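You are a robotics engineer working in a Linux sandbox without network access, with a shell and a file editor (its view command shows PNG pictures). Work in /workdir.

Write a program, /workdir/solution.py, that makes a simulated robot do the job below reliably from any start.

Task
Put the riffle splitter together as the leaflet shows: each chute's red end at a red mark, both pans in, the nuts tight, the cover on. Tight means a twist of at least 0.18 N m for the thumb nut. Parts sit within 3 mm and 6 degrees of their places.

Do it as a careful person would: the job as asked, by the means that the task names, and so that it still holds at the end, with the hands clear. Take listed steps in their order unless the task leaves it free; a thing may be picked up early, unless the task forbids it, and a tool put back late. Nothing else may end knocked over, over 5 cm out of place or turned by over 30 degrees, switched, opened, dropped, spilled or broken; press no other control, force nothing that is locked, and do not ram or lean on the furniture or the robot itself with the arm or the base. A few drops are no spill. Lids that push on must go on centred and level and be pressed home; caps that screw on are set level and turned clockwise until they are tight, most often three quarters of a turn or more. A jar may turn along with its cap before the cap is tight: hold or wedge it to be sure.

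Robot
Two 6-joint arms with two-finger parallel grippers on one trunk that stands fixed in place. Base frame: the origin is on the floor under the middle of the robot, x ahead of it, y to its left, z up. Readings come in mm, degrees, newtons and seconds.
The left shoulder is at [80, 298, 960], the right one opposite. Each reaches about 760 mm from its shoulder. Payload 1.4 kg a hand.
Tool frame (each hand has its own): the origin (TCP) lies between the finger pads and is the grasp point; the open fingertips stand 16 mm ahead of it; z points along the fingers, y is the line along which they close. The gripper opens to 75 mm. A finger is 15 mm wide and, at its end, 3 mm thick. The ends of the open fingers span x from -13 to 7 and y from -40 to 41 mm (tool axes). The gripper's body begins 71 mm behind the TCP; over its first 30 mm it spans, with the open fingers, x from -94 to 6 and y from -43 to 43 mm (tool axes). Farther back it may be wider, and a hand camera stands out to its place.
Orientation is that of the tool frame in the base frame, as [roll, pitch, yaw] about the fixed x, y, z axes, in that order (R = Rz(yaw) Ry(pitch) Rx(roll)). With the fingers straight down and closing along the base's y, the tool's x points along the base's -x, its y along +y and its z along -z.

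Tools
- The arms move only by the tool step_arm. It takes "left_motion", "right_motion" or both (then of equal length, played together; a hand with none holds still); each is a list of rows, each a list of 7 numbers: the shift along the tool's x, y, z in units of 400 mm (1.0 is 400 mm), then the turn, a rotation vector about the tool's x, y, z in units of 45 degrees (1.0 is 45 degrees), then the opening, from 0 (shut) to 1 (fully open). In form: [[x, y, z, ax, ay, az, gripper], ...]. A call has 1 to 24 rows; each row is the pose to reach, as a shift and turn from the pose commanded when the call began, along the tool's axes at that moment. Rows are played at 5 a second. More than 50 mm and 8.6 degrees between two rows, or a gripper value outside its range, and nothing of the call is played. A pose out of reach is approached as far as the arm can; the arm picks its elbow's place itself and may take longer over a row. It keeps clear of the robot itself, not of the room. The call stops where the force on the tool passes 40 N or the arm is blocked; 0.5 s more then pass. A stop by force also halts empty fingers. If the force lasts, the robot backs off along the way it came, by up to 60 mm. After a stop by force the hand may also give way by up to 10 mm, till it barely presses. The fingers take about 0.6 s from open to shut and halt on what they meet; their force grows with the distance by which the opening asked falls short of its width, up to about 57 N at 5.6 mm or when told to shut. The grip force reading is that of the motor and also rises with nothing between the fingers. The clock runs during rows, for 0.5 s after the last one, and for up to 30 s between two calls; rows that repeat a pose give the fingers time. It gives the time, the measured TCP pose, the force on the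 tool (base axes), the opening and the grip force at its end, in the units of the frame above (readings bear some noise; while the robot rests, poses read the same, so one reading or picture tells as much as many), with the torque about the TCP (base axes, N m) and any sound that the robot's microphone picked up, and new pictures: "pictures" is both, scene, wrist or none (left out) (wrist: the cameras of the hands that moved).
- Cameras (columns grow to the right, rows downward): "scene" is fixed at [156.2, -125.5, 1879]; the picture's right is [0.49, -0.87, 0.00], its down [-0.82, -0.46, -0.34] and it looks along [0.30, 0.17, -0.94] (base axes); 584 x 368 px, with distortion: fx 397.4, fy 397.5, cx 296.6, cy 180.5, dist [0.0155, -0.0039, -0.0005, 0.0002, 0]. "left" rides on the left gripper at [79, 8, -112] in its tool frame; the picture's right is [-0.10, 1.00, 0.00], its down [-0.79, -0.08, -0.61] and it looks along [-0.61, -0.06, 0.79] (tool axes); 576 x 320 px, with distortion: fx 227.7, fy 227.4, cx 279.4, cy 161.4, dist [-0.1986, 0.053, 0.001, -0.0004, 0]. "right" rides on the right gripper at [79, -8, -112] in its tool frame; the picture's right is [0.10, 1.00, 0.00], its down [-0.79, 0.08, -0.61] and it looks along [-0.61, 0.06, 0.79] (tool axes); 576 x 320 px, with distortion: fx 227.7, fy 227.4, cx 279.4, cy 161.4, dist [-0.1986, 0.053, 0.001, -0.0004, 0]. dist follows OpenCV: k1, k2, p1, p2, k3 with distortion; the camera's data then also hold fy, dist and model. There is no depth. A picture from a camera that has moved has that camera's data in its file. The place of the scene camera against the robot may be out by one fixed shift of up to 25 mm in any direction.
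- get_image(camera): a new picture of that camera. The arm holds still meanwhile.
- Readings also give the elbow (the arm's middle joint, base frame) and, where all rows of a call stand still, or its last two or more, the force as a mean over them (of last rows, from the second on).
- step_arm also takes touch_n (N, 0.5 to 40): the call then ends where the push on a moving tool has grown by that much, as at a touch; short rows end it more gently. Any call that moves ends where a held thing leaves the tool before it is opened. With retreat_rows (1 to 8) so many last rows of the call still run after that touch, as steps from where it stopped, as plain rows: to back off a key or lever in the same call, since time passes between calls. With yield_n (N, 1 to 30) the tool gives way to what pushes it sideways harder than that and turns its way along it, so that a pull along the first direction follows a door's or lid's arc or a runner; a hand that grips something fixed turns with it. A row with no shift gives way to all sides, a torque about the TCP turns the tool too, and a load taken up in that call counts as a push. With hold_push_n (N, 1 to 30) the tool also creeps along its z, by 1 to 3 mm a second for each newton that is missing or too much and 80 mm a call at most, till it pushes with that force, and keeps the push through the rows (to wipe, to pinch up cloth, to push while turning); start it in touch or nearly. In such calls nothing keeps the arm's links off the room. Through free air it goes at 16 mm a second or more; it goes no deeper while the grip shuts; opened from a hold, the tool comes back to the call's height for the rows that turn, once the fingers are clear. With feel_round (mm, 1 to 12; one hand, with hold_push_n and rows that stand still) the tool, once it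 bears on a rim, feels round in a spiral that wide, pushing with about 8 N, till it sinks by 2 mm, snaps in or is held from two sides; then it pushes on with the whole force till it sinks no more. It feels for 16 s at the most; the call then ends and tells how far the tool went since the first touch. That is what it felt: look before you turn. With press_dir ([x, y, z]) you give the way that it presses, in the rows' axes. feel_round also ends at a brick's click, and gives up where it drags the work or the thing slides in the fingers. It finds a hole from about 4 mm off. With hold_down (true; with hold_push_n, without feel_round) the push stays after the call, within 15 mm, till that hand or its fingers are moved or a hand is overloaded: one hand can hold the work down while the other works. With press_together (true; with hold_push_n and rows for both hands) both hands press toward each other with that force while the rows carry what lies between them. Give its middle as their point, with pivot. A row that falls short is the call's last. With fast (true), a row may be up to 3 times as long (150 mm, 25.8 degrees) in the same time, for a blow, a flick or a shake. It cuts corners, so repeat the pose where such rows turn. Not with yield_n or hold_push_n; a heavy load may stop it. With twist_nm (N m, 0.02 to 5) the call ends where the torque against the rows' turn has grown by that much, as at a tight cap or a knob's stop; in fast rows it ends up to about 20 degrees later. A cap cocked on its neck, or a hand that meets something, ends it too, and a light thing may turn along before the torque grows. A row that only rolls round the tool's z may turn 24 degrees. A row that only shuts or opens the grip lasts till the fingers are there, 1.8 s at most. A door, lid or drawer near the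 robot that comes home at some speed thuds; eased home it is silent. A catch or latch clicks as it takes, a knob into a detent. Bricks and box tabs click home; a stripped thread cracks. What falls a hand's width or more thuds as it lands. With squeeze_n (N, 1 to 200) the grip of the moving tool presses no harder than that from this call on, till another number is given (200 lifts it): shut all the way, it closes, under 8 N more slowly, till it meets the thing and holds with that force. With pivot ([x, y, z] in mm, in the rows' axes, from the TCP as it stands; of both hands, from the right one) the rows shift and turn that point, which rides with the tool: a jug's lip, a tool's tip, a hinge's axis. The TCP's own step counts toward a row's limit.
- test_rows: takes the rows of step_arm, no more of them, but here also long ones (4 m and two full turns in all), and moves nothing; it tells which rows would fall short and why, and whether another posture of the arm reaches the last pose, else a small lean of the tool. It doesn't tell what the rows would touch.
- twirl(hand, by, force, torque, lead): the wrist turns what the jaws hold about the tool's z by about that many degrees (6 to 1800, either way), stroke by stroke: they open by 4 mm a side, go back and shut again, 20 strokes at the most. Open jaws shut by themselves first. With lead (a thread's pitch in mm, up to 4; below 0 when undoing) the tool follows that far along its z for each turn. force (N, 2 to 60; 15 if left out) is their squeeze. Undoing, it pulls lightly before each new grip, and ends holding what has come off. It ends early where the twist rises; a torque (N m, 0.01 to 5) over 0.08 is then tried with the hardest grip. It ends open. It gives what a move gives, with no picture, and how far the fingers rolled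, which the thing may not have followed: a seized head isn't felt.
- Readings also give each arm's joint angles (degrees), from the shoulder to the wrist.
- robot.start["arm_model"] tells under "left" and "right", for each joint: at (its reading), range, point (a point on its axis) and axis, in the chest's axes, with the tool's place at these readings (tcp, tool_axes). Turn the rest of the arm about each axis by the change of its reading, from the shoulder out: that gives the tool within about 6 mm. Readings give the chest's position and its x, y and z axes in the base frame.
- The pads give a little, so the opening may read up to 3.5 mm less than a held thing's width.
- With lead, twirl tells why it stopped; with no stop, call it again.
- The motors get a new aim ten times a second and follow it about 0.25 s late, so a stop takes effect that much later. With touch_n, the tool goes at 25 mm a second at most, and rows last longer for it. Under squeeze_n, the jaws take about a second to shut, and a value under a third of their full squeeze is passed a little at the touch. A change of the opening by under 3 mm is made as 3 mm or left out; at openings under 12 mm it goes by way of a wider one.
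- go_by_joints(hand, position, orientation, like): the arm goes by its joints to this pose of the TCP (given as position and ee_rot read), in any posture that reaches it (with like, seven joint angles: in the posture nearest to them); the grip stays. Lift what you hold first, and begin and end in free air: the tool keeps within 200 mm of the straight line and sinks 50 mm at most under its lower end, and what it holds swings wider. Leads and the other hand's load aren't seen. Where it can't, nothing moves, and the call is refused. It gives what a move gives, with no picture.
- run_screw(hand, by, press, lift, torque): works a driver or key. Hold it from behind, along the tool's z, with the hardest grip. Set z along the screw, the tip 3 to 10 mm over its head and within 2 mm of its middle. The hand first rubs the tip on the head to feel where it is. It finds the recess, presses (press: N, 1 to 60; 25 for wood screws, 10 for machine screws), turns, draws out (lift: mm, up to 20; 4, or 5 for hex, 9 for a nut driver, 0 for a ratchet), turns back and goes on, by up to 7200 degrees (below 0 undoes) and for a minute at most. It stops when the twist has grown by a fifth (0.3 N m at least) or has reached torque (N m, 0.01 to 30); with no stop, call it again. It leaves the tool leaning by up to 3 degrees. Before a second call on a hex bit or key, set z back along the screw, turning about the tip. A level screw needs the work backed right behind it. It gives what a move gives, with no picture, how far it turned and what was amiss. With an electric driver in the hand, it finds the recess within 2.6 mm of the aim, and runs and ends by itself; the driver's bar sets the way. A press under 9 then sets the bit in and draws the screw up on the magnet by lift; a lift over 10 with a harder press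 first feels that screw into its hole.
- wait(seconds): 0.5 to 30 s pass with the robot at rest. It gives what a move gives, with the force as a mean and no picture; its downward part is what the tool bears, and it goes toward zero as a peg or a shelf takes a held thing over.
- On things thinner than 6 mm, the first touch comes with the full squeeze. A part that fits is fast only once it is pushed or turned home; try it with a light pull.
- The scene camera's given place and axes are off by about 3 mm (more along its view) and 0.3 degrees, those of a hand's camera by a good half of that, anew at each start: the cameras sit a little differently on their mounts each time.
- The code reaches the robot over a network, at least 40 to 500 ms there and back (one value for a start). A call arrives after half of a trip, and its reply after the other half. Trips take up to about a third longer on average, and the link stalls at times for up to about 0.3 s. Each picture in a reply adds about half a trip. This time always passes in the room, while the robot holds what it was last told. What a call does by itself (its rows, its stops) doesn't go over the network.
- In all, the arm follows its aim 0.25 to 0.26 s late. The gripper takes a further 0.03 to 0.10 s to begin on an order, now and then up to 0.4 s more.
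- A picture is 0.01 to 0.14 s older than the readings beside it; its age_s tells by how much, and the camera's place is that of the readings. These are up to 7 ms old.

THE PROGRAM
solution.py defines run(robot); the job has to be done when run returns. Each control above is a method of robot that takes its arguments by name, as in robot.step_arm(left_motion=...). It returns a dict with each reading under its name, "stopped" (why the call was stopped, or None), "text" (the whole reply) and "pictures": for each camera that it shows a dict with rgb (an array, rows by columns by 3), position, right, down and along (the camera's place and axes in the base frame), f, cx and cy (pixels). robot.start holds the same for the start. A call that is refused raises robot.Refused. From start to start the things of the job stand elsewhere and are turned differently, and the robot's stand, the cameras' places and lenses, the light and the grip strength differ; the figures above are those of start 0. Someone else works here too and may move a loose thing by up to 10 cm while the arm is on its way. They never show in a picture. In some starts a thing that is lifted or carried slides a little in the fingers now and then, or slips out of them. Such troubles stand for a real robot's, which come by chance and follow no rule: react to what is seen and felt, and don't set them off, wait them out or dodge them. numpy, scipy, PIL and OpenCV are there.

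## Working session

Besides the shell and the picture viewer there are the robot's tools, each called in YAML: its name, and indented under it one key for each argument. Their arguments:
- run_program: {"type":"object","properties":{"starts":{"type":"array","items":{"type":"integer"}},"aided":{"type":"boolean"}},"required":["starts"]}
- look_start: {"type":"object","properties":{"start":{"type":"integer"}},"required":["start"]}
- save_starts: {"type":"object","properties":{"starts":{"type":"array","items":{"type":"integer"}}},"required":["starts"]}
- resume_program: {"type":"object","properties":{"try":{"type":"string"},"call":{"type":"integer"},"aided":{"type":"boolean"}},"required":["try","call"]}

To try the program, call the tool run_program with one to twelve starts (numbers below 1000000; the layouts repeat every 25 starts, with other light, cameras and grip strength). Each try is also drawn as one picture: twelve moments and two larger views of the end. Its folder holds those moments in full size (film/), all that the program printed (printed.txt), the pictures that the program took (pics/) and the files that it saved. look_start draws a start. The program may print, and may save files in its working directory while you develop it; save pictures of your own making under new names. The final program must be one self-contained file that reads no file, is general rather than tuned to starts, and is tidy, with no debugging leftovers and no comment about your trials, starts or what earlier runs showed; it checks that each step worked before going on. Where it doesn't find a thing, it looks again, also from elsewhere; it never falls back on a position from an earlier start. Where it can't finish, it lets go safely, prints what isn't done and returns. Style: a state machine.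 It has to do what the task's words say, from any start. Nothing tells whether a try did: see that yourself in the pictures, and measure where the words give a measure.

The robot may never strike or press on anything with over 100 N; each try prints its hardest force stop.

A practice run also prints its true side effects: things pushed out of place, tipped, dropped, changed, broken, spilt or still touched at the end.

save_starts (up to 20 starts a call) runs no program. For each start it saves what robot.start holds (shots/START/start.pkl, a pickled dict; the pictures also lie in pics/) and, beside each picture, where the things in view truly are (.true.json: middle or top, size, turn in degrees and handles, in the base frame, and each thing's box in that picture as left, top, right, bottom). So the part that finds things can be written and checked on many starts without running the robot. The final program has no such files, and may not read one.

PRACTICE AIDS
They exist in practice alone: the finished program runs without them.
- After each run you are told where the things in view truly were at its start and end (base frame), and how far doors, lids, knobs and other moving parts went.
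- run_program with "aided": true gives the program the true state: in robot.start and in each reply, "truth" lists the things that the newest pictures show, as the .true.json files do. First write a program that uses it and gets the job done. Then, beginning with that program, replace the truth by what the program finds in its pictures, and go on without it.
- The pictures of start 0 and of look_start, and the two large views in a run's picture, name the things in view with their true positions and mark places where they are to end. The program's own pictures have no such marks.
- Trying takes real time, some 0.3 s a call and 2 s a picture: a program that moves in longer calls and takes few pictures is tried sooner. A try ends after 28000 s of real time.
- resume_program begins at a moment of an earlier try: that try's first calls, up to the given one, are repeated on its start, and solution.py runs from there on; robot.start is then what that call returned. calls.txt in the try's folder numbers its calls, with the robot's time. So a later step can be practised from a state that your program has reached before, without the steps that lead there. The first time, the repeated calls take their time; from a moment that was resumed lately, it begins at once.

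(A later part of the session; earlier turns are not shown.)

```bash
cd /workdir; cat src/i_plan.py src/f_find.py; cat dev.py devlog.py sol_full.py lg.sh
```

```text
# ---------------------------------------------------------------- choosing the next move
# A seat is a place on the frame; poses are the ways in which a part may lie in it. A move takes a part
# with one arm and grip to a goal: one of a seat's poses, or (with no seat) a place on the bench from
# which it can be taken anew. A pan may be set down short of its seat by along, and is then pushed home.


class Seat:
    def __init__(self, name, kind, poses):
        self.name, self.kind, self.poses = name, kind, poses


Move = namedtuple('Move', 'cost part arm grip seat goal along')
Push = namedtuple('Push', 'cost arm tip place tools')    # the fingertips' leading edge, its goal on the frame, the tool's way
HOVER = 36.0
PAN_SHORT = 78.0
PUSH_OPENING = 6.0
RELEASE = 14.0        # by which the fingers open to let go of a fitted part


def leaflet_steps(far_first):
    """The seats in the leaflet's order; those of one step may be filled in any order."""
    chutes = [[Seat('chute %d' % (i + 1), 'chute', [flat(0, SLOT_PITCH * (4.5 - i), SLOT_FLOOR, 180 * (i % 2))])
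               for i in range(first, 10, 2)] for first in ((0, 1) if far_first else (1, 0))]
    pans = [Seat(name, 'pan', [flat(k * BAY_X, 0, PLATE_TOP, yaw) for yaw in (0, 180)]) for name, k in (('far pan', 1), ('near pan', -1))]
    nuts = [Seat(name, 'nut', [flat(0, k * STUD_Y, NUT_LOOSE, yaw) for yaw in range(0, 360, 15)])
            for name, k in (('left nut', 1), ('right nut', -1))]
    hopper, cover = (Seat(kind, kind, [flat(0, 0, z, yaw) for yaw in (0, 180)]) for kind, z in (('hopper', SHELF_TOP), ('cover', COVER_SEAT)))
    return [pans[:1], pans[1:], *chutes, [hopper], nuts[:1], nuts[1:], [cover]]


def grip_end(goal, grip):
    """1 if the hand is at the left end of a part that lies at goal on the frame, else -1."""
    return 1 if (goal @ grip.pose)[1, 3] > goal[1, 3] else -1


def pan_slope(along):
    """The slope of a pan with its front in the bay and its bottom on the bay's end rim."""
    return np.degrees((RIM_TOP - PLATE_TOP) / (PAN_END + 89 - along)) if along > 2 else 0.0


def way_in(kind, goal, end, along):
    """Poses on the frame that a part passes on its way to goal; it is let go in the last one."""
    if kind == 'chute':
        return [shift(3, goal[1, 3], 126) @ ry(-10) @ shift(0, -goal[1, 3], -SLOT_FLOOR + 5) @ goal, shift(z=14) @ goal]
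    if kind == 'pan':
        front = goal[:3, 3] - end * PAN_END * EY
        return [shift(*front) @ shift(x * np.sign(goal[0, 3]), end * y, z) @ rx(end * slope) @ shift(*-front) @ goal
                for x, y, z, slope in ((10, max(along, 9), 30, 8), (0, max(along, 9), 0, 8), (0, along, 0, pan_slope(along)))]
    return [shift(z=HOVER) @ goal, goal]


def strain(room, least):
    """The cost of leaving the joints this little room; infinite below least."""
    return np.where(room < least, np.inf, np.clip(9 - room, 0, None) ** 2 / 18)


class Planner:
    """Finds the cheapest move that brings a loose part to, or nearer to, one of some seats."""

    def __init__(self, arms, frame, bench, failures, lenient=False):
        self.arms, self.frame, self.bench, self.failures = arms, frame, bench, failures
        self.belief, self.known = frame.belief, {}
        self.grips = {kind: grips + [arm.grip._replace(pose=inv(arm.load().pose)) for arm in arms if arm.load() and arm.load().kind == kind]
                      for kind, grips in GRIPS.items()}
        self.movable = [part for part in self.belief.parts if lenient and part.holder is None and part is not frame]

    def squeeze(self, arm, tool, opening, part, fingers=True):
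        """The cost of how near the hand comes to things other than part; infinite if too near to one that has to stay."""
        key = (arm, (tool * 100).round().astype(int).tobytes(), opening, part)
            pieces = hand_pieces(arm.sign, tool, opening)
            fixed = [(other.shape, other.where()) for other in self.belief.parts if other is not part and other not in self.movable]
            body = clearance(pieces[2:], self.belief.walls + fixed, 16)
            tips = clearance(pieces[:2], self.belief.walls + fixed, 7) if fingers and body > 4 else 7
            self.known[key] = (np.inf if body < 4 or tips < 1.5 else
                               (16 - body) ** 2 / 50 + (7 - tips) ** 2 / 15 + 3 * len(self.in_the_way(pieces, part)))

    def in_the_way(self, pieces, part):
        return [other for other in self.movable if other is not part and clearance(pieces, [(other.shape, other.where())], 4) < 4]

    def reach_costs(self, arm, poses, grips):
        """Costs, as far as the joints go, of each grip on a part at each of these poses."""
        tools = poses[:, None] @ np.array([grip.pose for grip in grips])
        room = np.minimum(arm.room(tools), arm.room(shift(z=HOVER) @ tools) + 1)
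        return strain(room, 2) + [grip.cost for grip in grips]

    def room_cost(self, arm, part, pose, grip):
        return sum(self.squeeze(arm, shift(z=z) @ pose @ grip.pose, grip.opening, part) / share for z, share in ((0, 1), (HOVER, 3)))

    def takes(self, part):
        """Ways (cost, arm, index of the grip) in which the joints could take a part, cheapest first."""
        grips = GRIPS[part.kind]
        if part.holder in self.arms:
            return [(0.0, part.holder, len(grips))]
        costs = [(cost + self.failures[part, arm, id(grip)] + 0.3 * self.failures[part], arm, i) for arm in self.arms
                 for i, (grip, cost) in enumerate(zip(grips, self.reach_costs(arm, part.where()[None], grips)[0])) if cost < np.inf]
        return sorted(costs, key=lambda way: way[0])

    def take_cost(self, arm, part, grip):
        return 0.0 if part.holder is arm else self.room_cost(arm, part, part.where(), grip)

    def fits(self, seats):
        """Moves without a part, by arm and index of the grip, in which the joints could fill these seats."""
        kind, found = seats[0].kind, defaultdict(list)
        for seat, along in product(seats, (0.0, PAN_SHORT) if kind == 'pan' else (0.0,)):
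            for goal, arm, end in product(seat.poses, self.arms, (1, -1)):
                chosen = [(i, grip) for i, grip in enumerate(self.grips[kind]) if grip.fitting and grip_end(goal, grip) == end]
                if not chosen:
                    continue
                poses = self.frame.where() @ np.array(way_in(kind, goal, end, along))
                costs = strain(arm.room(poses[:, None] @ np.array([grip.pose for _, grip in chosen])).min(0), 3)
                for (i, grip), cost in zip(chosen, costs + along / 50 + 0.3 * self.failures[seat.name]):
                    if cost < np.inf:
                        found[arm, i].append(Move(cost, None, arm, grip, seat, goal, along))
        return {key: sorted(moves, key=lambda move: move.cost) for key, moves in found.items()}

    def fit_cost(self, move, part):
        end = grip_end(move.goal, move.grip)
        cost = max(self.squeeze(move.arm, self.frame.where() @ pose @ move.grip.pose, move.grip.width + RELEASE, part, part.kind != 'chute')
                   for pose in way_in(part.kind, move.goal, end, move.along)[1:])
        if move.along and cost < np.inf:
            push = self.pushes(part, move.goal, end, move.along)
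            cost += push.cost / 4 if push else np.inf
        return cost

    def pushes(self, pan, goal, end, along):
        """The best way to push a pan home, by the outside of its rear wall or the inside of its front wall, or None."""
        key = (pan, goal[0, 3], end, along)
            walls = ([(end * PAN_END, roll, 33) for roll in (30, 40, 50, 60)]
                     + [(end * (5 - PAN_END), roll, 38) for roll in (-10, 0, 10)])
            ways = []
            for arm, yaw, lean, (y, roll, z), x in product(self.arms, range(-30, 31, 10), range(0, 33, 8), walls, (0, 9)):
                tool = hold((0, 0, 0), end * yaw, lean, -end * roll)
                tips = apply(tool, corners_of((-8, 6.5), (-6, 6), (FINGERTIP,)))
                lead = tips[end * tips[:, 1] < (end * tips[:, 1]).min() + 1].mean(0)
                place = shift(goal[0, 3] + x * np.sign(goal[0, 3]), y, z)
                poses = np.array([self.frame.where() @ place @ shift(*(end * back * EY - lead)) @ tool for back in (-6, 20, along + 12)])
                cost = strain(arm.room(poses).min(), 3) + abs(yaw) / 60 + x / 20
                ways += [Push(cost, arm, inv(tool) @ shift(*lead), place, poses)] * bool(cost < np.inf)
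            ways = [way._replace(cost=way.cost + max(self.squeeze(way.arm, pose, PUSH_OPENING, pan) for pose in way.tools)) for way in ways]
            self.known[key] = min((way for way in ways if way.cost < np.inf), key=lambda way: way.cost, default=None)

    def direct(self, parts, fits):
        options = sorted(((cost + move.cost, part, move) for part in parts for cost, arm, i in self.takes(part)
                          for move in fits.get((arm, i), ())), key=lambda option: option[0])
        best = None
        for cost, part, move in options:
            if best and cost > best.cost:
                break
            cost += self.take_cost(move.arm, part, move.grip)
            cost += self.fit_cost(move, part) if cost < np.inf else 0
            if cost < (best.cost if best else np.inf):
                best = move._replace(cost=cost, part=part)
        return best

    def spots(self, part, others):
        """Upright poses on the bench with free room round them, and their costs."""
        x, y = self.bench.half
        places = apply(self.bench.pose, corners_of(np.arange(30 - x, x, 28), np.arange(30 - y, y, 35), (0,)))
        near = np.min([shape.distance(apply(inv(pose), places + 4 * EZ)) for shape, pose in others], axis=0)
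        places = places[near > part.shape.high[:2].min() + 16]
        yaws = (0,) if part.kind == 'nut' else range(0, 360, 20)
        poses = np.array([flat(*place, yaw) for place in places for yaw in yaws])
        corners = corners_of(*zip(part.shape.low, part.shape.high))
        edge = self.bench.inside(corners @ poses[:, :3, :3].transpose(0, 2, 1) + poses[:, None, :3, 3]).min(1)
        way = sum(np.linalg.norm(poses[:, :2, 3] - other.where()[:2, 3], axis=1) for other in (part, self.frame))
        keep = edge > 14
        return poses[keep], (way / 400 + np.clip(45 - edge, 0, None) / 20)[keep]

    def staged(self, part, fits, keep_out=()):
        """A move to a place on the bench from which one of fits can take the part; with no fits, to any place."""
        grips = self.grips[part.kind]
        others = [*self.belief.walls, *keep_out] + [(other.shape, other.where()) for other in self.belief.parts if other is not part]
        firsts = [(cost + self.take_cost(arm, part, grips[i]), arm, i) for cost, arm, i in self.takes(part)]
        seconds = [(min((move.cost + self.fit_cost(move, part) for move in moves[:8]), default=np.inf), *key)
                   for key, moves in fits.items()] if fits else firsts
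        poses, costs = self.spots(part, others)
        tables = []
        for ways in (firsts, seconds):
            ways = [way for way in ways if way[0] < np.inf]
            if not ways or not len(poses):
                return None
            tables.append((ways, np.hstack([cost + self.reach_costs(arm, poses, grips[i:i + 1]) for cost, arm, i in ways])))
        costs = costs + sum(table.min(1) for _, table in tables)
        best = None
        for n in np.argsort(costs)[:400]:
            if costs[n] >= (best.cost - 0.5 if best else np.inf):
                break
            room = clearance([(part.shape, shift(z=26) @ poses[n])], [(s, shift(z=26) @ T) for s, T in others], 26)
            if room < 13:
                continue
            chosen = [min(((table[n, k] - table[n].min() + self.room_cost(ways[k][1], part, poses[n], grips[ways[k][2]]), k)
                           for k in np.argsort(table[n])[:8] if table[n, k] < np.inf)) for ways, table in tables]
            cost = costs[n] + (26 - room) / 10 + chosen[0][0] + chosen[1][0]
            if cost < (best.cost if best else np.inf):
                _, arm, i = tables[0][0][chosen[0][1]]
                best = Move(cost, part, arm, grips[i], None, poses[n], 0.0)
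        return best

    def choose(self, seats, parts):
        fits = self.fits(seats)
        best = self.direct(parts, fits)
        if not fits or best and best.cost < 5:
            return best
        parts = sorted(parts, key=lambda part: min((way[0] for way in self.takes(part)), default=np.inf))
        move = next(filter(None, (self.staged(part, fits) for part in parts)), None)
        return move if move and not (best and best.cost < move.cost + 1.5) else best

    def clearing(self, seats, parts):
        """A move that takes a loose part out of the way of one that brings a part to these seats."""
        lenient = Planner(self.arms, self.frame, self.bench, self.failures, lenient=True)
        move = lenient.choose(seats, parts)
        if not move:
            return None
        poses, end = [move.part.where(), shift(z=HOVER) @ move.part.where()], grip_end(move.goal, move.grip)
        poses += list(self.frame.where() @ way_in(move.part.kind, move.goal, end, move.along)) if move.seat else [move.goal]
        hand = [piece for pose in poses for piece in hand_pieces(move.arm.sign, pose @ move.grip.pose, move.grip.opening)]
        if move.along:
            push = lenient.pushes(move.part, move.goal, end, move.along)
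            hand += [piece for tool in push.tools for piece in hand_pieces(push.arm.sign, tool, PUSH_OPENING)]
        return next(filter(None, (self.staged(part, None, hand) for part in lenient.in_the_way(hand, move.part))), None)

    def next_move(self, seats, spare):
        """The next move toward filling one of seats; an empty spare seat may serve to pass a part from arm to arm."""
        held = [arm.load() for arm in self.arms if arm.load()]
        if held:
            return held[0].kind == seats[0].kind and self.choose(seats, held) or self.staged(held[0], None)
        parts = [part for part in self.belief.parts if part.kind == seats[0].kind and part.seat in (None, *spare)]
        loose = [part for part in parts if not part.seat]
        return (self.choose(seats, parts) or self.clearing(seats, parts)
                or (self.choose(spare, loose) if spare and loose == parts else None))


# ---------------------------------------------------------------- finding things
# Pictures are laid onto a grid on the bench top. A part shows there by the outline of its top.

CELL, CORNER, CELLS = 2.0, np.array([100.0, -850.0]), (425, 850)
GROUND = np.c_[np.indices(CELLS).reshape(2, -1).T * CELL + CORNER, np.zeros(np.prod(CELLS))]
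ON_BENCH = spread(2.5, 2.5, .1, .1, .1, 3)
GREY_SHARE = dict(chute=0.33, nut=0.68, pan=0.88, hopper=0.85, cover=0.92)     # of a part's pixels, at the least
< truncated lines 246-299 >
...   scale = self.eye[2] / (self.eye[2] - rest.height - level)
        points, normals = rest.outline
        scores = []
        for spin in np.exp(1j * np.radians(rest.yaws)):
            offsets = (points - rest.anchor) * spin * scale / CELL
            offsets = (offsets.real.round() * CELLS[1] + offsets.imag.round()).astype(int)
            found = self.field.take(cells[:, None] + offsets, mode='clip') * np.conj(normals * spin ** 2).astype(np.complex64)
            scores.append((found.real - 0.5 * np.abs(found.imag)).clip(-0.1).mean(1))
        scores, places = np.array(scores), self.eye[:2] + (GROUND[cells, :2] - self.eye[:2]) / scale
        while scores.size and scores.max() > (0.3 if len(rest.yaws) > 1 else 0.42):
            i, j = np.unravel_index(scores.argmax(), scores.shape)
            yield scores[i, j], flat(*places[j], level, rest.yaws[i]) @ shift(-rest.anchor) @ rest.pose
            scores[np.ix_(np.abs(wrap(np.array(rest.yaws) - rest.yaws[i])) < 12, np.linalg.norm(places - places[j], axis=1) < 12)] = 0


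def largest_patch(mask, closing):
    """Centre, half sizes and turn of the rectangle round the largest patch of cells; the turn is within 45 degrees."""
    mask = cv2.morphologyEx(mask.astype(np.uint8), cv2.MORPH_OPEN, np.ones((3, 3)))
    count, labels, stats, _ = cv2.connectedComponentsWithStats(cv2.morphologyEx(mask, cv2.MORPH_CLOSE, np.ones((closing, closing))))
    if count < 2:
        return None
    points = GROUND[labels.ravel() == 1 + stats[1:, cv2.CC_STAT_AREA].argmax(), :2]
    centre, size, angle = cv2.minAreaRect(points.astype(np.float32))
    yaw = wrap(angle, 90)
    return flat(*centre, 0, yaw), np.array(size if abs(wrap(angle - yaw, 180)) < 45 else size[::-1]) / 2


class Bench:
    """The bench top as far as it has been seen; walls are taken to stand behind it and at its right end."""

    def __init__(self):
        self.seen, self.bare = np.zeros(CELLS), np.zeros(CELLS)
        self.pose, self.half = np.eye(4), np.zeros(2)

    def add(self, overview):
        self.seen += overview.materials != NOTHING
        self.bare += overview.materials == BENCH
        self.pose, self.half = largest_patch(self.bare > 0.4 * self.seen, 9) or (self.pose, self.half)

    def inside(self, points):
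        """How far each point lies from the nearest edge."""
        return (self.half - np.abs(apply(inv(self.pose), points)[..., :2])).min(-1)

    def walls(self):
        s, (x, y) = Shape(5000), self.half
        s.box((x, x + 200), (-y - 200, y + 900), (0, 900), NOTHING, False)
        s.box((-x - 900, x), (-y - 200, -y), (0, 900), NOTHING, False)
        return s, self.pose

    def leaflet(self, frame):
        """The leaflet, whose foot hides the bench behind the frame."""
        xs, ys = np.linspace(5, 100, 14), np.linspace(-200, 200, 28)
        outside, inside = (np.vstack([corners_of(-k * np.array([3, 9]), ys, (0,)),
                                      corners_of(xs, np.outer((1, -1), 211 + k * np.array([3, 9])).ravel(), (0,))]) for k in (1, -1))
        points, signs = np.vstack([outside, inside]), np.repeat([1, -1], len(inside))
        places = apply(frame, corners_of(np.arange(100, 260, 2), np.arange(-150, 150, 4), (0,)))
        best = []
        for yaw in yaw_of(self.pose) + np.arange(-9, 9.1, 1.5):
            cells = (((places[:, None] + apply(rz(yaw), points))[..., :2] - CORNER) / CELL).round().astype(int)
            scores = (self.bare > 0).take(cells @ (CELLS[1], 1), mode='clip') @ signs
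            best.append((scores.max(), *places[scores.argmax()], yaw))
        return SHAPES['leaflet'], flat(*max(best)[1:])


def backing(part, view, camera):
    """For each colour of a part that is in view, its support as a multiple of what is convincing."""
    return {colour: share / (RED_SHARE if colour == RED else GREY_SHARE[part.kind])
            for colour, share in part.support(view, camera).items()}


def convincing(part, view, camera, least):
    shares = backing(part, view, camera)
    return bool(shares) and min(shares.values()) > least and (RED in shares or part.kind != 'chute')


def guesses(belief, bench, camera, overview, rest, level):
    """Scored poses for a part that rests in this way on something level, where nothing known accounts for the picture."""
    lattice = np.zeros(CELLS, bool)
    step = len(rest.materials)
    lattice[::step, ::step] = True
    fitting = np.isin(overview.materials, rest.materials)
    hidden = (overview.materials == NOTHING) & (cv2.dilate(fitting.astype(np.uint8), np.ones((31, 31))) > 0)
    cells = np.flatnonzero(lattice & (fitting | hidden & (np.abs(rest.outline[0]).max() > 60)))
    scale = 1 - (rest.height + level) / overview.eye[2]
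    cells = cells[bench.inside(overview.eye + (GROUND[cells] - overview.eye) * scale) > -10]
    expected = belief.cast(camera, unit(apply(inv(camera), GROUND[cells])), belief.parts)[1]
    return overview.outlines(rest, cells[~np.isin(expected, rest.materials)], level)


def detect(belief, bench, view, limb, overview, kind, rests, level=0.0):
    """Adds the parts of a kind that the picture shows and that are not yet known; returns them."""
    camera, added = limb.camera()[0], []
    options = [(*guess, rest) for rest in rests
               for guess in islice(guesses(belief, bench, camera, overview, rest, level), 6 * COUNTS[kind] + 4)]
    for score, pose, rest in sorted(options, key=lambda option: -option[0]):
        others = belief.walls[1:] + [(part.shape, part.where()) for part in belief.parts]
        if sum(part.kind == kind for part in belief.parts) == COUNTS[kind]:
            break
        if (clearance([(SHAPES[kind], shift(z=1) @ pose)], others, 0) < -3
                or not convincing(Part(belief, kind, pose, None), view, camera, 0.6)):
            continue
        saved = belief.save()
        part = belief.add(kind, pose, about(inv(rest.pose), ON_BENCH))
        belief.observe(view, limb, [part])
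        note('try', kind, round(score, 2), pose[:2, 3].round(), part.shown, round(part.match, 2), np.array(list(part.support(view, limb.camera()[0]).values())))  # DEV
        if part.shown >= 10 and part.match > 0.4 and score + part.match > 0.9 and convincing(part, view, limb.camera()[0], 1):
            added.append(part)
        else:
            belief.restore(saved)
    return added
import os; os.environ["OPENBLAS_NUM_THREADS"]="1"
import glob, pickle, sys, time, json, os
for _f in sorted(glob.glob('/workdir/src/*.py')): exec(compile(open(_f).read(), _f, 'exec'))
np.set_printoptions(precision=2, suppress=True, linewidth=200)
def cam_of(pic):
    T=np.eye(4); T[:3,:3]=Rotation.from_matrix(np.array([pic['right'],pic['down'],pic['along']]).T).as_matrix(); T[:3,3]=pic['position']; return T
def tool_of(rep,side):
    T=np.eye(4); T[:3,:3]=Rotation.from_euler('xyz',rep[side+'_ee_rot'],degrees=True).as_matrix(); T[:3,3]=rep[side+'_position']; return T
SIGN=dict(left=1,right=-1)
def qof(r,side): return joints_for(SIGN[side],tool_of(r,side))
def new_belief(r0):
    B=Belief(740.)
    for side in SIGN:
        Limb(B,SIGN[side],inv(tool_of(r0,side))@cam_of(r0['pictures'][side]))
    return B
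def draw(B,view,limb,found=None,sc=2,parts=None):
    im=cv2.resize((255*(view.rgb/255)**.75).clip(0,255).astype(np.uint8),None,fx=sc,fy=sc,interpolation=cv2.INTER_CUBIC)
    cam=limb.camera()[0]
    def dot(p,c,r=1.0): cv2.circle(im,tuple(np.round(((p+.5)*sc-.5)*16).astype(int)),int(16*r),c,-1,cv2.LINE_AA,4)
    if found is None:
        for part in parts or B.parts:
            pts,n,k=part.edges(view,cam)
            for p in view.project(apply(inv(cam)@part.where(),pts)): dot(p,(0,255,0))
    for part,pts,n,goals,w,sig in found or []:
        px=view.project(apply(inv(cam)@part.where(),pts)); m=np.sum((goals-px)*n,1)
        for p,g,ww,mm in zip(px,goals,w,m):
            dot(p,(0,255,0) if ww>0 and abs(mm)<1 else (255,255,0) if ww>0 else (255,0,255))
    return im
KIND={'splitter frame':'frame','chute':'chute','catch pan':'pan','hopper':'hopper','dust cover':'cover','thumb nut':'nut'}
def truth_parts(start):
    out={}
    for f in glob.glob(f'/workdir/shots/{start%25}/pics/*.true.json'):
        for t in json.load(open(f))['things']:
            if t['name'] in KIND: out[(KIND[t['name']],*t['centre'][:2])]=t['yaw']
    return [(k,flat(x,y,0,(yaw+90 if k=='chute' else wrap(yaw+90,180)))) for (k,x,y),yaw in out.items()]
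def ortho(v,T,pose,xs,ys,z,res):
    X,Y=np.meshgrid(np.arange(xs[1],xs[0],-res),np.arange(ys[1],ys[0],-res),indexing='ij')
    P=apply(inv(T)@pose,np.c_[X.ravel(),Y.ravel(),np.full(X.size,z)]); px=v.project(P).reshape(*X.shape,2)
    im=cv2.remap(v.rgb.astype(np.float32),px.astype(np.float32),None,cv2.INTER_CUBIC)
    return (255*(im.clip(0,255)/255)**.75).astype(np.uint8)
def grid(im,xs,ys,res,step=10):
    im=im.copy()
    for x in range(int(np.ceil(xs[0]/step))*step,int(xs[1])+1,step):
        r=int(round((xs[1]-x)/res)); cv2.line(im,(0,r),(12,r),(0,255,0),1); cv2.putText(im,str(x),(14,r+4),0,.4,(0,255,0),1)
        for y in range(int(np.ceil(ys[0]/step))*step,int(ys[1])+1,step): cv2.circle(im,(int(round((ys[1]-y)/res)),r),1,(0,255,0),-1)
    for y in range(int(np.ceil(ys[0]/step))*step,int(ys[1])+1,step):
        c=int(round((ys[1]-y)/res)); cv2.putText(im,str(y),(c-12,im.shape[0]-4),0,.4,(0,255,0),1)
    return im
ROOM=pickle.load(open('/workdir/tmp/room.pkl','rb'))
def room_of(st):
    r=ROOM[st%25]; F=[T for k,T in truth_parts(st) if k=='frame'][0]
    w=Shape(2000); w.box((r['back'],r['back']+100),(-900,900),(0,900),NOTHING,False); w.box((0,900),(r['right']-100,r['right']),(0,900),NOTHING,False)
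    return w, flat(r['leaf'] or r['back']-140,F[1,3],0,0)
def load_pic(f):
    from PIL import Image
    p=json.load(open(f[:-4]+'.json')); p['rgb']=np.array(Image.open(f).convert('RGB')); p.setdefault('f',p.get('fx')); return p
PAL=np.array([(0,0,0),(40,80,255),(190,190,190),(0,255,0),(130,80,30),(255,0,0)],np.uint8)
def mount_of(st,side):
    r0=pickle.load(open(f'/workdir/shots/{st%25}/start.pkl','rb')); return inv(tool_of(r0,side))@cam_of(r0['pictures'][side])
# dev-only: a robot wrapper that logs, and overlays of every observation
class Logged:
    def __init__(self, robot):
        self.r=robot; self.start=robot.start; self.Refused=robot.Refused; self.n=0; self.t=0; self.clock=robot.start['clock']; self.last=robot.start
        self.tape=open('tape.pkl','wb'); pickle.dump(dict(robot.start),self.tape)
    def __getattr__(self, name):
        f=getattr(self.r,name)
        def call(**k):
            t=time.time(); rep=f(**k); self.t+=time.time()-t; self.n+=1; self.clock=rep.get('clock',self.clock); self.last=rep
            pickle.dump({a:(b if a!='pictures' or not b else {c:{**p,'rgb':None} for c,p in b.items()}) for a,b in rep.items() if a!='truth'},self.tape); self.tape.flush()
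            if rep.get('stopped'): note('STOPPED',rep['stopped'][:90])
            for key in rep:
                if key not in self.start and key not in ('stopped','text','pictures') and 'mean' not in key and 'allow a turn' not in key and key!='taken' and not key.lstrip().startswith('stop'): note('KEY',key,str(rep[key])[:90])
            return rep
        return call
LOG=open(os.environ.get('DEVLOG','log.txt'),'w'); ROB=[None]; SHOT=[0]; T0=time.time(); OBS=os.environ.get('DEVOBS','obs')
def note(*a):
    print(f'[{ROB[0].n} {ROB[0].clock:.0f}s {time.time()-T0:.0f}r]' if ROB[0] else '',*[np.round(x,2) if isinstance(x,(np.ndarray,float)) else x for x in a],file=LOG,flush=True)
def snap(B,view,limb,found,tag=''):
    os.makedirs(OBS,exist_ok=True); SHOT[0]+=1
    im=draw(B,view,limb,found)[::-1,::-1,::-1].copy(); cv2.putText(im,f'{SHOT[0]} {tag}',(5,25),0,.8,(0,255,255),2)
    cv2.imwrite(f'{OBS}/{SHOT[0]:03d}.jpg',im,[1,85])
    note('pic',SHOT[0],tag,' '.join(f'{p.kind[:2]}:{p.shown}/{p.match:.2f}' for p,*_ in found))
def which_start():
    return int(os.getcwd().split('start')[-1].split('_')[0])
def dump_state(E,name='state.pkl'):
    pickle.dump(dict(parts=[(p.kind,p.where()) for p in E.belief.parts],bench=(E.bench.pose,E.bench.half),errors=[a.errors for a in E.arms],height=E.belief.height,leaflet=E.belief.walls[1][1],label=E.label_votes,seen=E.bench.seen.astype(np.uint8),bare=E.bench.bare.astype(np.uint8)),open(name,'wb'))
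def dump_job(J,state):
    """State at the start of each state, so that a try can be resumed there."""
    if state.name not in ('CHOOSE','TAKE','FIT','TIGHTEN','SEARCH','PUSH','RECOVER','INSPECT','SET_DOWN'): return
    os.makedirs('states',exist_ok=True)
    shared={id(s):('shape',k) for k,s in SHAPES.items()}; shared[id(J.robot)]=('robot',)
    class P(pickle.Pickler):
        def persistent_id(self,o): return shared.get(id(o))
        def reducer_override(self,o):
            if isinstance(o,type) and o.__name__ in OWN: return str,('@'+o.__name__,)
            if type(o).__name__ in OWN and not isinstance(o,type):
                if isinstance(o,tuple): return list,(['@'+type(o).__name__,*o],)
                return dict,(),None,None,iter([('@',type(o).__name__),*[(k,v) for k,v in vars(o).items() if k not in('picture','reply')]])
            return NotImplemented
    try:
        tight=J.tight; J.tight=[J.belief.parts.index(n) for n in tight if n in J.belief.parts]; fails=J.failures; J.failures=Counter()
        with open(f'states/{ROB[0].n:04d}_{state.name}.pkl','wb') as f: P(f).dump(J)
    except Exception as e: note('dump failed',repr(e))
    J.tight=tight; J.failures=fails
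OWN={'Job','Belief','Arm','Part','Bench','Friction','Shape','Seat','Move','Grip'}
def load_job(path,robot):
    class U(pickle.Unpickler):
        def persistent_load(self,p): return SHAPES[p[1]] if p[0]=='shape' else robot
    seen={}
    def fix(o):
        if id(o) in seen: return seen[id(o)][0]
        if isinstance(o,dict) and '@' in o:
            n=object.__new__(globals()[o['@']]); seen[id(o)]=n,o
            for k,v in o.items():
                if k!='@': setattr(n,k,fix(v))
            return n
        if isinstance(o,list) and o and isinstance(o[0],str) and o[0][0]=='@': n=globals()[o[0][1:]](*map(fix,o[1:]))
        elif type(o) in (list,tuple): n=type(o)(map(fix,o))
        else: return o
        seen[id(o)]=n,o; return n
    J=fix(U(open(path,'rb')).load()); J.tight={J.belief.parts[i] for i in J.tight}
    for a in J.arms: a.picture=None
    return J
exec(open('/workdir/dev.py').read()); exec(open('/workdir/devlog.py').read())
def run(robot):
    robot=ROB[0]=Logged(robot); J=Job(robot)
    try: J.run()
    except Exception:
        import traceback; note('CRASH',traceback.format_exc()); print('CRASH')
    dump_state(J)
#!/bin/bash
# lg.sh RUN START [grep pattern] [width] [from] [to] [max lines]
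echo "## $2"; grep -vE " pic |stops so far|KEY stopped in" /workdir/runs/$1_start$2/log.txt | grep -E "${3:-.}" | sed -E 's/^\[([0-9]+) [0-9]+s [0-9]+r\]/\1/; s/ +/ /g; s/\[ /[/g; s/ \]/]/g' | awk -v a=${5:-0} -v b=${6:-99999} '$1+0>=a && $1+0<=b' | cut -c1-${4:-150} | head -${7:-50}
```

```bash
cd /workdir; cat src/e_view.py; sed -n 1,110p src/b_shape.py; cat rp.py
```

```text
# ---------------------------------------------------------------- pictures

GAMMA = 2.2
MIXES = np.array([[-1, 0, 1], [1, -1.3, .3], [-.8, -.2, 0], [.1, .45, .45]], np.float32)
BLUR_BIAS = np.array([.17, .65, -.48, 0])           # pixels by which blur moves each kind of edge outward
BLUENESS = np.array([0, 3, 2, 0, 1, 0])               # order of the materials in hue; 0 where it is not certain
COLOUR = np.array([NOTHING, BLUE, STEEL, STEEL, BENCH, RED])     # black and steel are both grey


class View:
    """A picture with its lens and colours; for a hand camera also which pixels the hand leaves free."""

    def __init__(self, picture, mount=None, width=0.0):
        self.lens = np.array([[picture['f'], 0, picture['cx']], [0, picture.get('fy', picture['f']), picture['cy']],
                              [0, 0, 1]])
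        self.dist = np.array(picture.get('dist', np.zeros(5)), float)
        rgb = picture['rgb'].astype(np.float32)
        self.size = rgb.shape[1::-1]
        if mount is None:
            hand = np.zeros(rgb.shape[:2], np.uint8)
            grey = np.median(rgb[rgb.min(2) > np.percentile(rgb.min(2), 75)], axis=0)
        else:
            fingers = self.covered(mount, finger_corners(width, 1)) | self.covered(mount, finger_corners(width, -1))
            hand = fingers | self.covered(mount, corners_of((-94, 6), (-43, 43), (-58, -100)))
            grey = rgb[cv2.erode(fingers, np.ones((11, 11), np.uint8)) > 0].mean(0)
        self.rgb = rgb = rgb * (grey.mean() / grey)
        self.free = cv2.distanceTransform(1 - hand, cv2.DIST_L2, 3)
        self.light = cv2.GaussianBlur(100 * (rgb / 100) ** GAMMA, (0, 0), 0.5)
        self.materials = self.classify()

    def classify(self):
        """The material that each pixel looks like; paper and walls pass for steel."""
        r, g, b = cv2.split(cv2.GaussianBlur(self.rgb, (0, 0), 0.7))
        total = r + g + b + 15
        warm, red = (r - b) / total, (r - np.maximum(g, b)) / total
        brown = (warm > 0.1) & (red > 0.04) & (self.free > 3)
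        bench_warm, bench_total = (np.median(a[brown]) if brown.any() else 0.0 for a in (warm, total))
        bench = (warm > 0.62 * bench_warm) & (red > 0.02) & (r - b > 0.42 * bench_warm * bench_total)
        tests = [self.free < 2.5, red > 0.2, warm < -0.13, bench, total < 0.7 * bench_total]
        return np.select(tests, [NOTHING, RED, BLUE, BENCH, BLACK], STEEL).astype(np.uint8)

    def covered(self, mount, corners):
        """The pixels behind a convex piece of the hand."""
        seen = apply(inv(mount), np.linspace(corners[:, None], corners[None], 6).reshape(-1, 3))
        pixels = self.project(seen[seen[:, 2] > 0.4 * np.linalg.norm(seen, axis=1)])
        return cv2.fillConvexPoly(np.zeros(self.size[::-1], np.uint8), cv2.convexHull(pixels.round().astype(np.int32)), 1)

    def project(self, points):
        xy = points[:, :2] / np.maximum(points[:, 2:], 1e-3)
        x, y = xy.T
        k1, k2, p1, p2, k3 = self.dist
        r = x * x + y * y
        bent = xy * (1 + r * (k1 + r * (k2 + r * k3)))[:, None]
        bent += np.c_[2 * p1 * x * y + p2 * (r + 2 * x * x), p1 * (r + 2 * y * y) + 2 * p2 * x * y]
        return bent * np.diag(self.lens)[:2] + self.lens[:2, 2]

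    def slopes(self, points):
        """Pixels per mm along the camera's axes."""
        return np.stack([(self.project(points + 0.1 * e) - self.project(points)) / 0.1 for e in np.eye(3)], -1)

    def rays(self, pixels):
        xy = cv2.undistortPointsIter(np.asarray(pixels, float).reshape(-1, 1, 2), self.lens, self.dist, None, None,
                                     (cv2.TERM_CRITERIA_COUNT, 20, 0)).reshape(-1, 2)
        return unit(np.c_[xy, np.ones(len(xy))])

    def sample(self, image, pixels):
        return cv2.remap(image, pixels.astype(np.float32), None, cv2.INTER_LINEAR, borderMode=cv2.BORDER_REPLICATE)

    def material_at(self, pixels):
        return cv2.remap(self.materials, pixels.astype(np.float32), None, cv2.INTER_NEAREST)

    def open_at(self, pixels):
        """Whether pixels lie in the picture and clear of the hand."""
        inside = ((pixels > 2) & (pixels < np.array(self.size) - 3)).all(-1)
        return inside & (self.sample(self.free, np.clip(pixels, -1, 1e4).reshape(len(pixels), -1, 2))
                         .reshape(inside.shape) > 2.5)

    def responses(self, pixels, normals, kinds, reach, masked):
        """Offsets along the normals, and how much the picture looks like an edge of each kind there."""
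        steps = np.arange(-reach - 3, reach + 3.1, 0.5)
        grid = pixels[:, None] + (steps + BLUR_BIAS[kinds, None])[..., None] * normals[:, None]
        along = normals[:, None, ::-1] * [1, -1]
        colours = sum(self.sample(self.light, grid + k * along) for k in (-2, -0.7, 0.7, 2)) / 4
        level = (gaussian_filter1d(colours.mean(-1), 4, axis=1) + 10) * 1.76
        signal = np.einsum('nsc,nc->ns', colours, MIXES[kinds])
        soft = gaussian_filter1d(signal, 0.8, axis=1)
        ridge = np.minimum(gaussian_filter1d(signal, 1.6, axis=1, order=2) * -12,
                           3 * (soft - np.maximum(np.roll(soft, 4, 1), np.roll(soft, -4, 1))))
        response = np.where(kinds[:, None] == RIDGE, ridge, gaussian_filter1d(signal, 1.4, axis=1, order=1) * -6) / level
        return steps, response * (self.open_at(grid) if masked else 1)

    def find_edges(self, pixels, normals, kinds, sigma, masked):
        """Offset along each normal, and strength, of the edge of that kind which is both strong and near."""
        steps, response = self.responses(pixels, normals, kinds, np.ceil(2.5 * sigma.max()), masked)
        offsets, left, middle, right = steps[6:-6], response[:, 5:-7], response[:, 6:-6], response[:, 7:-5]
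        score = np.where((middle >= left) & (middle > right), np.sqrt(middle.clip(0, 0.6)), 0)
        at = (score * np.exp(-0.5 * (offsets / sigma[:, None]) ** 2)).argmax(1)
        a, b, c, s = (v[np.arange(len(at)), at] for v in (left, middle, right, score))
        return offsets[at] + 0.25 * (a - c) / np.minimum(a - 2 * b + c, -1e-6) * (s > 0), b * (s > 0)

# ---------------------------------------------------------------- shapes

NOTHING, BLUE, STEEL, BLACK, BENCH, RED = range(6)      # materials
HUE, REDNESS, DARK, RIDGE = range(4)                    # what marks an edge in a picture
FACES = ((0, 3, 2, 1), (4, 5, 6, 7), (0, 1, 5, 4), (1, 2, 6, 5), (2, 3, 7, 6), (3, 0, 4, 7))
PLANES = 10
LOWER = 'lower'                                         # an outline without the top edges


class Shape:
    """Convex solids, and the edges and bright rims on them that a camera can follow."""

    def __init__(self, grain=9):
        self.grain = grain
        self.planes = np.zeros((0, PLANES, 4))
        self.materials = np.zeros(0, int)
        self.edges, self.rims, self.rods = [], [], []
        self.skin = np.zeros((0, 3))

    def _solid(self, planes, material, skin):
        planes = planes + planes[:1] * (PLANES - len(planes))
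        self.planes = np.concatenate([self.planes, [planes]])
        self.materials = np.append(self.materials, material)
        self.skin = np.vstack([self.skin, skin])
        self.low, self.high = self.skin.min(0), self.skin.max(0)
        self.middle = (self.low + self.high) / 2
        self.radius = np.linalg.norm(self.skin - self.middle, axis=1).max() + 1

    def block(self, corners, material, outline=True):
        """A solid with two four-cornered ends."""
        c = np.array(corners, float)
        planes, skin, sides = [], [], {}
        for face in FACES:
            p = c[list(face)]
            n = unit(np.cross(p[2] - p[0], p[3] - p[1]))
            n = n * np.sign(n @ (p.mean(0) - c.mean(0)))
            planes.append([*n, (p @ n).max()])
            u, v = np.meshgrid(*[np.linspace(0, 1, int(np.linalg.norm(p[k] - p[0]) / self.grain) + 2) for k in (1, 3)])
            u, v = u.reshape(-1, 1), v.reshape(-1, 1)
            skin.append((1 - v) * ((1 - u) * p[0] + u * p[1]) + v * ((1 - u) * p[3] + u * p[2]))
            for i, j in zip(face, face[1:] + face[:1]):
                sides.setdefault((min(i, j), max(i, j)), []).append(n)
        self._solid(planes, material, np.unique(np.vstack(skin).round(1), axis=0))
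        if outline:
            self.edges += [(c[i], c[j], n[0], n[1], material) for (i, j), n in sides.items()
                           if outline != LOWER or i < 4]

    def box(self, xs, ys, zs, material, outline=True):
        ring = ((0, 0), (1, 0), (1, 1), (0, 1))
        self.block([(xs[i], ys[j], z) for z in zs for i, j in ring], material, outline)

    def rod(self, a, b, radius, material, outline=True):
        a, b = np.array(a, float), np.array(b, float)
        w = unit(b - a)
        u = unit(np.cross(w, EX if abs(w[0]) < 0.9 else EY))
        ring = [np.cos(t) * u + np.sin(t) * np.cross(w, u) for t in np.arange(8) * np.pi / 4]
        planes = [[*n, n @ a + radius * 0.97] for n in ring] + [[*w, w @ b], [*-w, -w @ a]]
        stops = np.linspace(a, b, int(np.linalg.norm(b - a) / self.grain) + 2)
        self._solid(planes, material, np.vstack([stops + radius * n for n in ring]))
        if outline:
            self.rods.append((a, b, radius, material))

    def tub(self, bottom, top, zs, wall, outline):
        """Four walls that lean outward; bottom and top are the outer half sizes."""
        ring = ((-1, -1), (1, -1), (1, 1), (-1, 1))
        for s, t in zip(ring, ring[1:] + ring[:1]):
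            self.block([(k[0] * (size[0] - inset), k[1] * (size[1] - inset), z)
                        for size, z in zip((bottom, top), zs)
                        for k, inset in ((s, 0), (t, 0), (t, wall), (s, wall))], STEEL, outline)

    def rim(self, a, b):
        """The bright top of a thin wall."""
        self.rims.append((np.array(a, float), np.array(b, float), np.cross(np.subtract(b, a), EZ), EZ, RIDGE))

    def rims_round(self, x, y, z):
        for k in (1, -1):
            self.rim((k * x, 4 - y, z), (k * x, y - 4, z))
            self.rim((4 - x, k * y, z), (x - 4, k * y, z))

    def mark(self, a, b, out, face):
        """The border of a red patch on a face."""
        self.rims.append((np.array(a, float), np.array(b, float), out, face, REDNESS))

    def outline(self, eye, spacing):
        """Points of the outline seen from eye, each with its tangent, outward way, material and fixed kind."""
        rows = []

        def line(a, b, out, material, kind=-1):
            length = np.linalg.norm(b - a)
            count = max(1, round(length / spacing * (2 if kind == REDNESS and self.radius < 50 else 1)))
            points = a + np.outer((np.arange(count) + 0.5) / count, b - a)
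            rows.append(np.hstack([points, np.tile([*(b - a) / length, *out, material, kind], (count, 1))]))

        for a, b, n, m, material in self.edges:
            if (n @ (eye - a) > 0) != (m @ (eye - a) > 0):
                line(a, b, n + m, material)
        for a, b, out, face, kind in self.rims:
            if face @ unit(eye - a) > 0.15:
                line(a, b, unit(out), STEEL, kind)
        for a, b, radius, material in self.rods:
            w = unit(b - a)
            toward = eye - a - w * (w @ (eye - a))
            u = unit(toward)
            v = np.cross(w, u)
            graze = np.arccos(min(radius / np.linalg.norm(toward), 1))
            for t in (graze, -graze):
                n = np.cos(t) * u + np.sin(t) * v
                line(a + radius * n, b + radius * n, n, material)
            count = max(3, round(np.pi * radius / spacing * 1.5))
# offline replay of a run from a saved state; replies come from the tape whatever is asked
import os
os.environ['DEVLOG']='/dev/null'; os.environ['DEVOBS']='/workdir/runs/tmp/obs'
exec(open('/workdir/replay.py').read()); exec(open('/workdir/devlog.py').read())
dump_job=lambda *a:None
class End(Exception): pass
class Taped:
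    Refused=KeyError
    def __init__(s,T,n,last): s.T,s.n,s.last_n,s.clock=T,n,last,0; s.start=T[0]
    def nxt(s,**k):
        s.n+=1
        if s.n>s.last_n: raise End
        return loaded(s.T[s.n])
    step_arm=get_image=nxt
def resume(run,name,last):
    T=tape(run); f=glob.glob(f'/workdir/runs/{run}/states/{name}*')[0]
    R=ROB[0]=Taped(T,int(os.path.basename(f)[:4]),last); J=load_job(f,R)
    return J,R,T
def walk(J,T,n0,n1,each):
    """Feeds replies n0+1..n1 to the arms; each(n,arm) is called for those with a picture."""
    for n in range(n0+1,n1+1):
        for arm in J.arms:
            if arm.side+'_position' in T[n]:
                if np.abs(joints_for(arm.sign,read_pose(T[n],arm.side))-arm.q).max()>.01 or arm.side in (T[n].get('pictures') or {}) or abs(T[n][arm.side+'_width']-arm.width)>1:
                    head(arm,T[n])
                    if arm.picture: each(n,arm)
import sys; LOG=sys.stdout
```

```bash
cd /workdir; sed -n 1,66p src/f_find.py; sed -n 110,160p src/b_shape.py
```

```text
# ---------------------------------------------------------------- finding things
# Pictures are laid onto a grid on the bench top. A part shows there by the outline of its top.

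CELL, CORNER, CELLS = 2.0, np.array([100.0, -850.0]), (425, 850)
GROUND = np.c_[np.indices(CELLS).reshape(2, -1).T * CELL + CORNER, np.zeros(np.prod(CELLS))]
ON_BENCH = spread(2.5, 2.5, .1, .1, .1, 3)
GREY_SHARE = dict(chute=0.33, nut=0.68, pan=0.88, hopper=0.85, cover=0.92)     # of a part's pixels, at the least
RED_SHARE = 0.42

# A way to rest: the part's pose under the middle of its top, that top's outline and height, the materials
# that may show at the point anchor of the top, and the turns to try. Points in a plane are complex numbers.
Rest = namedtuple('Rest', 'pose outline height materials anchor yaws')


def oblong(x, y):
    """Points on a rectangle, and the doubled angles of their normals."""
    t, u = (np.linspace(-0.85, 0.85, int(np.clip(size / 4, 2, 8))) for size in (x, y))
    return np.r_[t * x + 1j * y, t * x - 1j * y, 1j * u * y + x, 1j * u * y - x], np.repeat([-1, 1], [2 * len(t), 2 * len(u)])


def circle(radius):
    ring = np.exp(2j * np.pi * np.arange(16) / 16)
    return radius * ring, ring ** 2


def lying(kind, turned, step=5):
    """The rest of a box-like part that has been turned over."""
    corners = apply(turned, [SHAPES[kind].low, SHAPES[kind].high])
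    x, y, z = np.abs(corners[1] - corners[0]) / 2
    return Rest(shift(*(z * EZ - corners.mean(0))) @ turned, oblong(x, y), 2 * z, (STEEL, BLACK), 0, np.arange(0, 360, step))


HALF_TURN = np.arange(-90, 90, 2.5)
UPRIGHT = dict(chute=Rest(np.eye(4), oblong(25.5, 6.5), 50, (RED,), 22, np.arange(0, 360, 5)),
               pan=Rest(np.eye(4), oblong(29, 86.4), 42, (STEEL, BLACK), 0, HALF_TURN),
               hopper=Rest(np.eye(4), oblong(45, 93), 46, (STEEL, BLACK), 45, np.arange(0, 360, 2.5)),
               cover=Rest(np.eye(4), oblong(47, 95), 9.5, (STEEL, BLACK), 0, HALF_TURN),
               nut=Rest(np.eye(4), circle(13), 14, (BLACK,), 0, [0]))
TOPPLED = dict(chute=[lying('chute', turned) for turned in (rx(90), rx(-90), ry(90), ry(-90))],
               pan=[lying('pan', turned, 2.5) for turned in (ry(90), rx(180))], hopper=[], cover=[], nut=[])


class Overview:
    """A picture as seen from straight above: the material in each cell, and the direction of its edges."""

    def __init__(self, view, camera):
        self.eye = camera[:3, 3]
        seen = apply(inv(camera), GROUND)
        far = np.linalg.norm(seen, axis=1)
        pixels = view.project(seen).clip(-9, 1e4).reshape(*CELLS, 2)
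        steep = (seen[:, 2] > 0.5 * far) & (self.eye[2] > 0.42 * far)
        self.materials = view.material_at(pixels) * (steep.reshape(CELLS) & view.open_at(pixels))
        colours = np.log(view.sample(cv2.GaussianBlur(view.rgb, (0, 0), 0.6), pixels) + 8)
        slope = sum(way * cv2.Sobel(colours, -1, *order, scale=1 / 8) for way, order in ((1, (0, 1)), (1j, (1, 0))))
        field = np.mean(slope * slope, axis=2) * (self.materials != NOTHING)
        field /= np.abs(field) + 0.03 ** 2
        self.field = cv2.GaussianBlur(field.real, (0, 0), 0.7) + 1j * cv2.GaussianBlur(field.imag, (0, 0), 0.7)

    def outlines(self, rest, cells, level):
        """Poses of a part that has its anchor in one of these cells, best outline first, each with its score."""
        scale = self.eye[2] / (self.eye[2] - rest.height - level)
        points, normals = rest.outline
        scores = []
        for spin in np.exp(1j * np.radians(rest.yaws)):
            count = max(3, round(np.pi * radius / spacing * 1.5))
            for end, way in ((a, -w), (b, w)):
                arc = (-graze, graze) if way @ (eye - end) < 0 else (graze, 2 * np.pi - graze)
                for t in np.linspace(*arc, count + 2)[1:-1]:
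                    n = np.cos(t) * u + np.sin(t) * v
                    rows.append([[*(end + radius * n), *np.cross(w, n), *(n + way), material, -1]])
        rows = np.vstack(rows)
        return rows[:, :3], rows[:, 3:6], rows[:, 6:9], rows[:, 9].astype(int), rows[:, 10].astype(int)

    def cast(self, eye, rays):
        """Distance to the first solid along each ray, and its material."""
        normals = self.planes[..., :3].astype(np.float32)
        room = (self.planes[..., 3] - self.planes[..., :3] @ eye).astype(np.float32)
        rate = np.einsum('spk,rk->psr', normals, rays.astype(np.float32), optimize=True)
        t = room.T[..., None] / np.where(np.abs(rate) < 1e-7, np.float32(1e-7), rate)
        enter = np.where(rate < -1e-7, t, -np.inf).max(0)
        leave = np.where(rate < -1e-7, np.inf, t).min(0)
        enter[(enter > leave) | (enter < 0)] = np.inf
        distance = enter.min(0)
        return distance, np.where(np.isfinite(distance), self.materials[enter.argmin(0)], NOTHING)

    def distance(self, points):
        """How far each point is at least from the solids; negative inside."""
        over = np.einsum('spk,rk->psr', self.planes[..., :3], points, optimize=True)
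        return (over - self.planes[..., 3].T[..., None]).max(0).min(0)


def clearance(movers, obstacles, enough=30.0):
    """Least distance, up to enough, from placed shapes to the bench and to other placed shapes."""
    for a, A in movers:
        enough = min(enough, (a.skin @ A[2, :3]).min() + A[2, 3])
        middle = apply(A, a.middle)
        for b, B in obstacles:
            inside = (middle - B[:3, 3]) @ B[:3, :3]
            if np.linalg.norm(inside - inside.clip(b.low, b.high)) > a.radius + enough:
                continue
            local = inv(B) @ A
            for points, solid in ((apply(local, a.skin), b), (apply(inv(local), b.skin), a)):
                points = points[((points > solid.low - enough) & (points < solid.high + enough)).all(1)]
                if len(points):
                    enough = min(enough, solid.distance(points).min())
            if enough < -3:
                return enough
    return enough
```

```bash
cd /workdir; ./lg.sh 018 12 "MOVE|TROUBLE|front|rest|pushed|seat .*pan|push" 130 0 330 50; ./lg.sh 018 3 "near ear|far in|on stud|cover |seat (hop|cov|left|right)" 110 0 9999 45
```

```text
## 12
18 MOVE pan [582. 249. 0.] left to far pan cost 3.7 lean 30 along 78.0
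19 TROUBLE the pan is not where it was
19 MOVE pan [596. 327. 0.] left to far pan cost 4.0 lean 30 along 78.0
31 front [2.3 -0.8 -2.3 0.9 -1.3 -0.6]
32 rest [2.8 0.5 -2.9 -0.5 -2. -1.1]
34 seat far pan [-0.4 76.2 9.9 4.4 0.2 -1.8] 73 0.6
34 push left 1.65 [61.2 87. 33.]
38 pushed 40 44.5 [2.1 46.3 6.9 3.8 -0.1 -0.9] 43 0.51
39 pushed 10 12.8 [0. 12.7 4.3 2.8 0. 0.] 2 0.0
40 pushed 0 0.2 [-0. 0.2 -0. 0. 0. 0.] 0 0.0
41 pushed -1.5 -0.8 [0. -0.8 -0. 0. 0. 0.] 0 0.0
42 pushed -3 -1.2 [-0. -1.2 -0. 0. 0. 0.] 0 0.0
43 pushed -5 -1.4 [-0. -1.4 -0. 0. 0. 0.] 0 0.0
45 seat far pan [0.6 -1.3 0.2 0.3 0.1 -0.4] 42 0.69
45 MOVE pan [718. 239. -0.] left to near pan cost 0.9 lean 38 along 0.0
57 front [1.6 -2.5 -0.2 0.8 -1.3 -0.]
59 rest [3.8 0.3 -2.7 -0.3 -0.3 0.]
61 seat near pan [-3.9 0.3 0.7 -0. 1.1 -0.7] 122 0.76
61 TROUBLE the near pan is not in its seat
61 MOVE pan [434. -62. 8.] right to near pan cost 1.5 lean 38 along 0.0
71 front [-0.9 -1.1 -7.8 0.9 0.7 0.4]
73 front [-1.6 -1.5 -7.1 0.4 1.2 -0.3]
75 front [0.2 -1. -0.6 -0.6 0.7 -0.2]
79 rest [-0.4 1.5 -0.2 -0.1 0.5 -0.1]
81 seat near pan [-0.7 -0.9 0.3 -0.4 0.4 0.2] 97 0.86
81 MOVE chute [379. 281. 0.] left to chute 1 cost 0.3 lean 20 along 0.0
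98 MOVE chute [401. 128. -0.] left to chute 3 cost 0.7 lean 30 along 0.0
113 MOVE chute [339. 174. 0.] left to chute 5 cost 0.9 lean 38 along 0.0
146 MOVE chute [463. 373. -0.] left to chute 7 cost 1.2 lean 45 along 0.0
161 MOVE chute [500. 298. -0.] left to chute 9 cost 1.5 lean 55 along 0.0
206 TROUBLE the chute does not go into its slot
207 MOVE chute [505. -111. 140.] left to chute 9 cost 0.3 lean 54 along 0.0
243 MOVE chute [396. 344. 0.] left to chute 2 cost 0.3 lean 20 along 0.0
259 MOVE chute [497. 180. -0.] left to chute 4 cost 0.7 lean 30 along 0.0
280 MOVE chute [404. 209. 0.] left to chute 6 cost 0.9 lean 38 along 0.0
296 MOVE chute [482. 138. -0.] left to [373. 165.] cost 3.6 lean 0 along 0.0
308 MOVE chute [373. 165. -0.] right to chute 8 cost 0.7 lean 30 along 0.0
311 TROUBLE the chute has been moved
312 MOVE chute [373. 166. 0.] right to chute 10 cost 1.3 lean 38 along 0.0
325 MOVE chute [495. 214. -0.] left to [367. -80.] cost 1.8 lean 10 along 0.0
## 3
11 try cover 0.42 [559. -368.] 27 0.93 [1.]
11 found cover [558. -367. -0.] 1 0
337 near ear [0.3 -0.2 1.7 0.1 -0.6 -0.2]
349 far in 0 [2.6 -0.1 -8.5 -1.2 0.9 -0.4]
352 far in 1 [-0.7 -2.7 -9.1 -0.5 -0.4 0.5]
356 far in 2 [-3.2 -2. -8.4 -0.6 -0.1 1.1]
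363 far in 0 [-2.9 0.1 -8.4 -1.5 0.8 0.7]
367 far in 2 [-0.1 -2.8 -9.2 -0.7 -0.3 0.5]
371 far in 3.5 [4.4 -0.6 8.4 1.7 0.3 -0.9]
375 seat hopper [-1.4 1.1 -1.6 -0.2 -1.6 -0.2] 120 0.31
401 on stud [-0.5 1.6 0.1 -0.4 -0.9 1.]
403 seat left nut [0.1 -0. 0. 0.2 0.2 -0.] 30 0.93
548 on stud [-2.4 -0.9 -6.1 -0.5 0.2 -0.6]
549 on stud [-0.9 -0.4 -0.3 -0.5 -0.6 0.2]
551 seat right nut [0.2 0.1 0.1 -0.2 0.1 -0.] 30 0.97
661 MOVE cover [557. -367. -0.] right to cover cost 0.4 lean 28 along 0.0
672 cover [-4. -0.7 -6.5 -0.4 2. 0.3]
675 cover [0.3 1.2 -4.5 1.7 -0.1 0.3]
678 cover [-3.4 -1.3 -7.4 -0.7 1.5 -0.2]
680 cover [0.7 0.2 -7.9 0.1 -0.9 0.1]
683 cover [-5.9 -3.1 -8.1 -0.9 1. -0.4]
689 cover [0.5 1.3 -6.8 0.6 0.6 0.1]
691 seat cover [-0.4 -1.2 4.3 -1.6 0.1 0.] 46 0.93
691 TROUBLE the cover is not in its seat
691 MOVE cover [514. -70. 156.] right to cover cost 1.4 lean 28 along 0.0
700 cover [-1.2 0.6 -7.6 -0.3 0.3 0.3]
707 cover [0.7 -2. -1.2 0.1 -0.1 -0.2]
709 seat cover [-0.3 1.5 0.8 0.3 0.1 -0.3] 51 0.96
```

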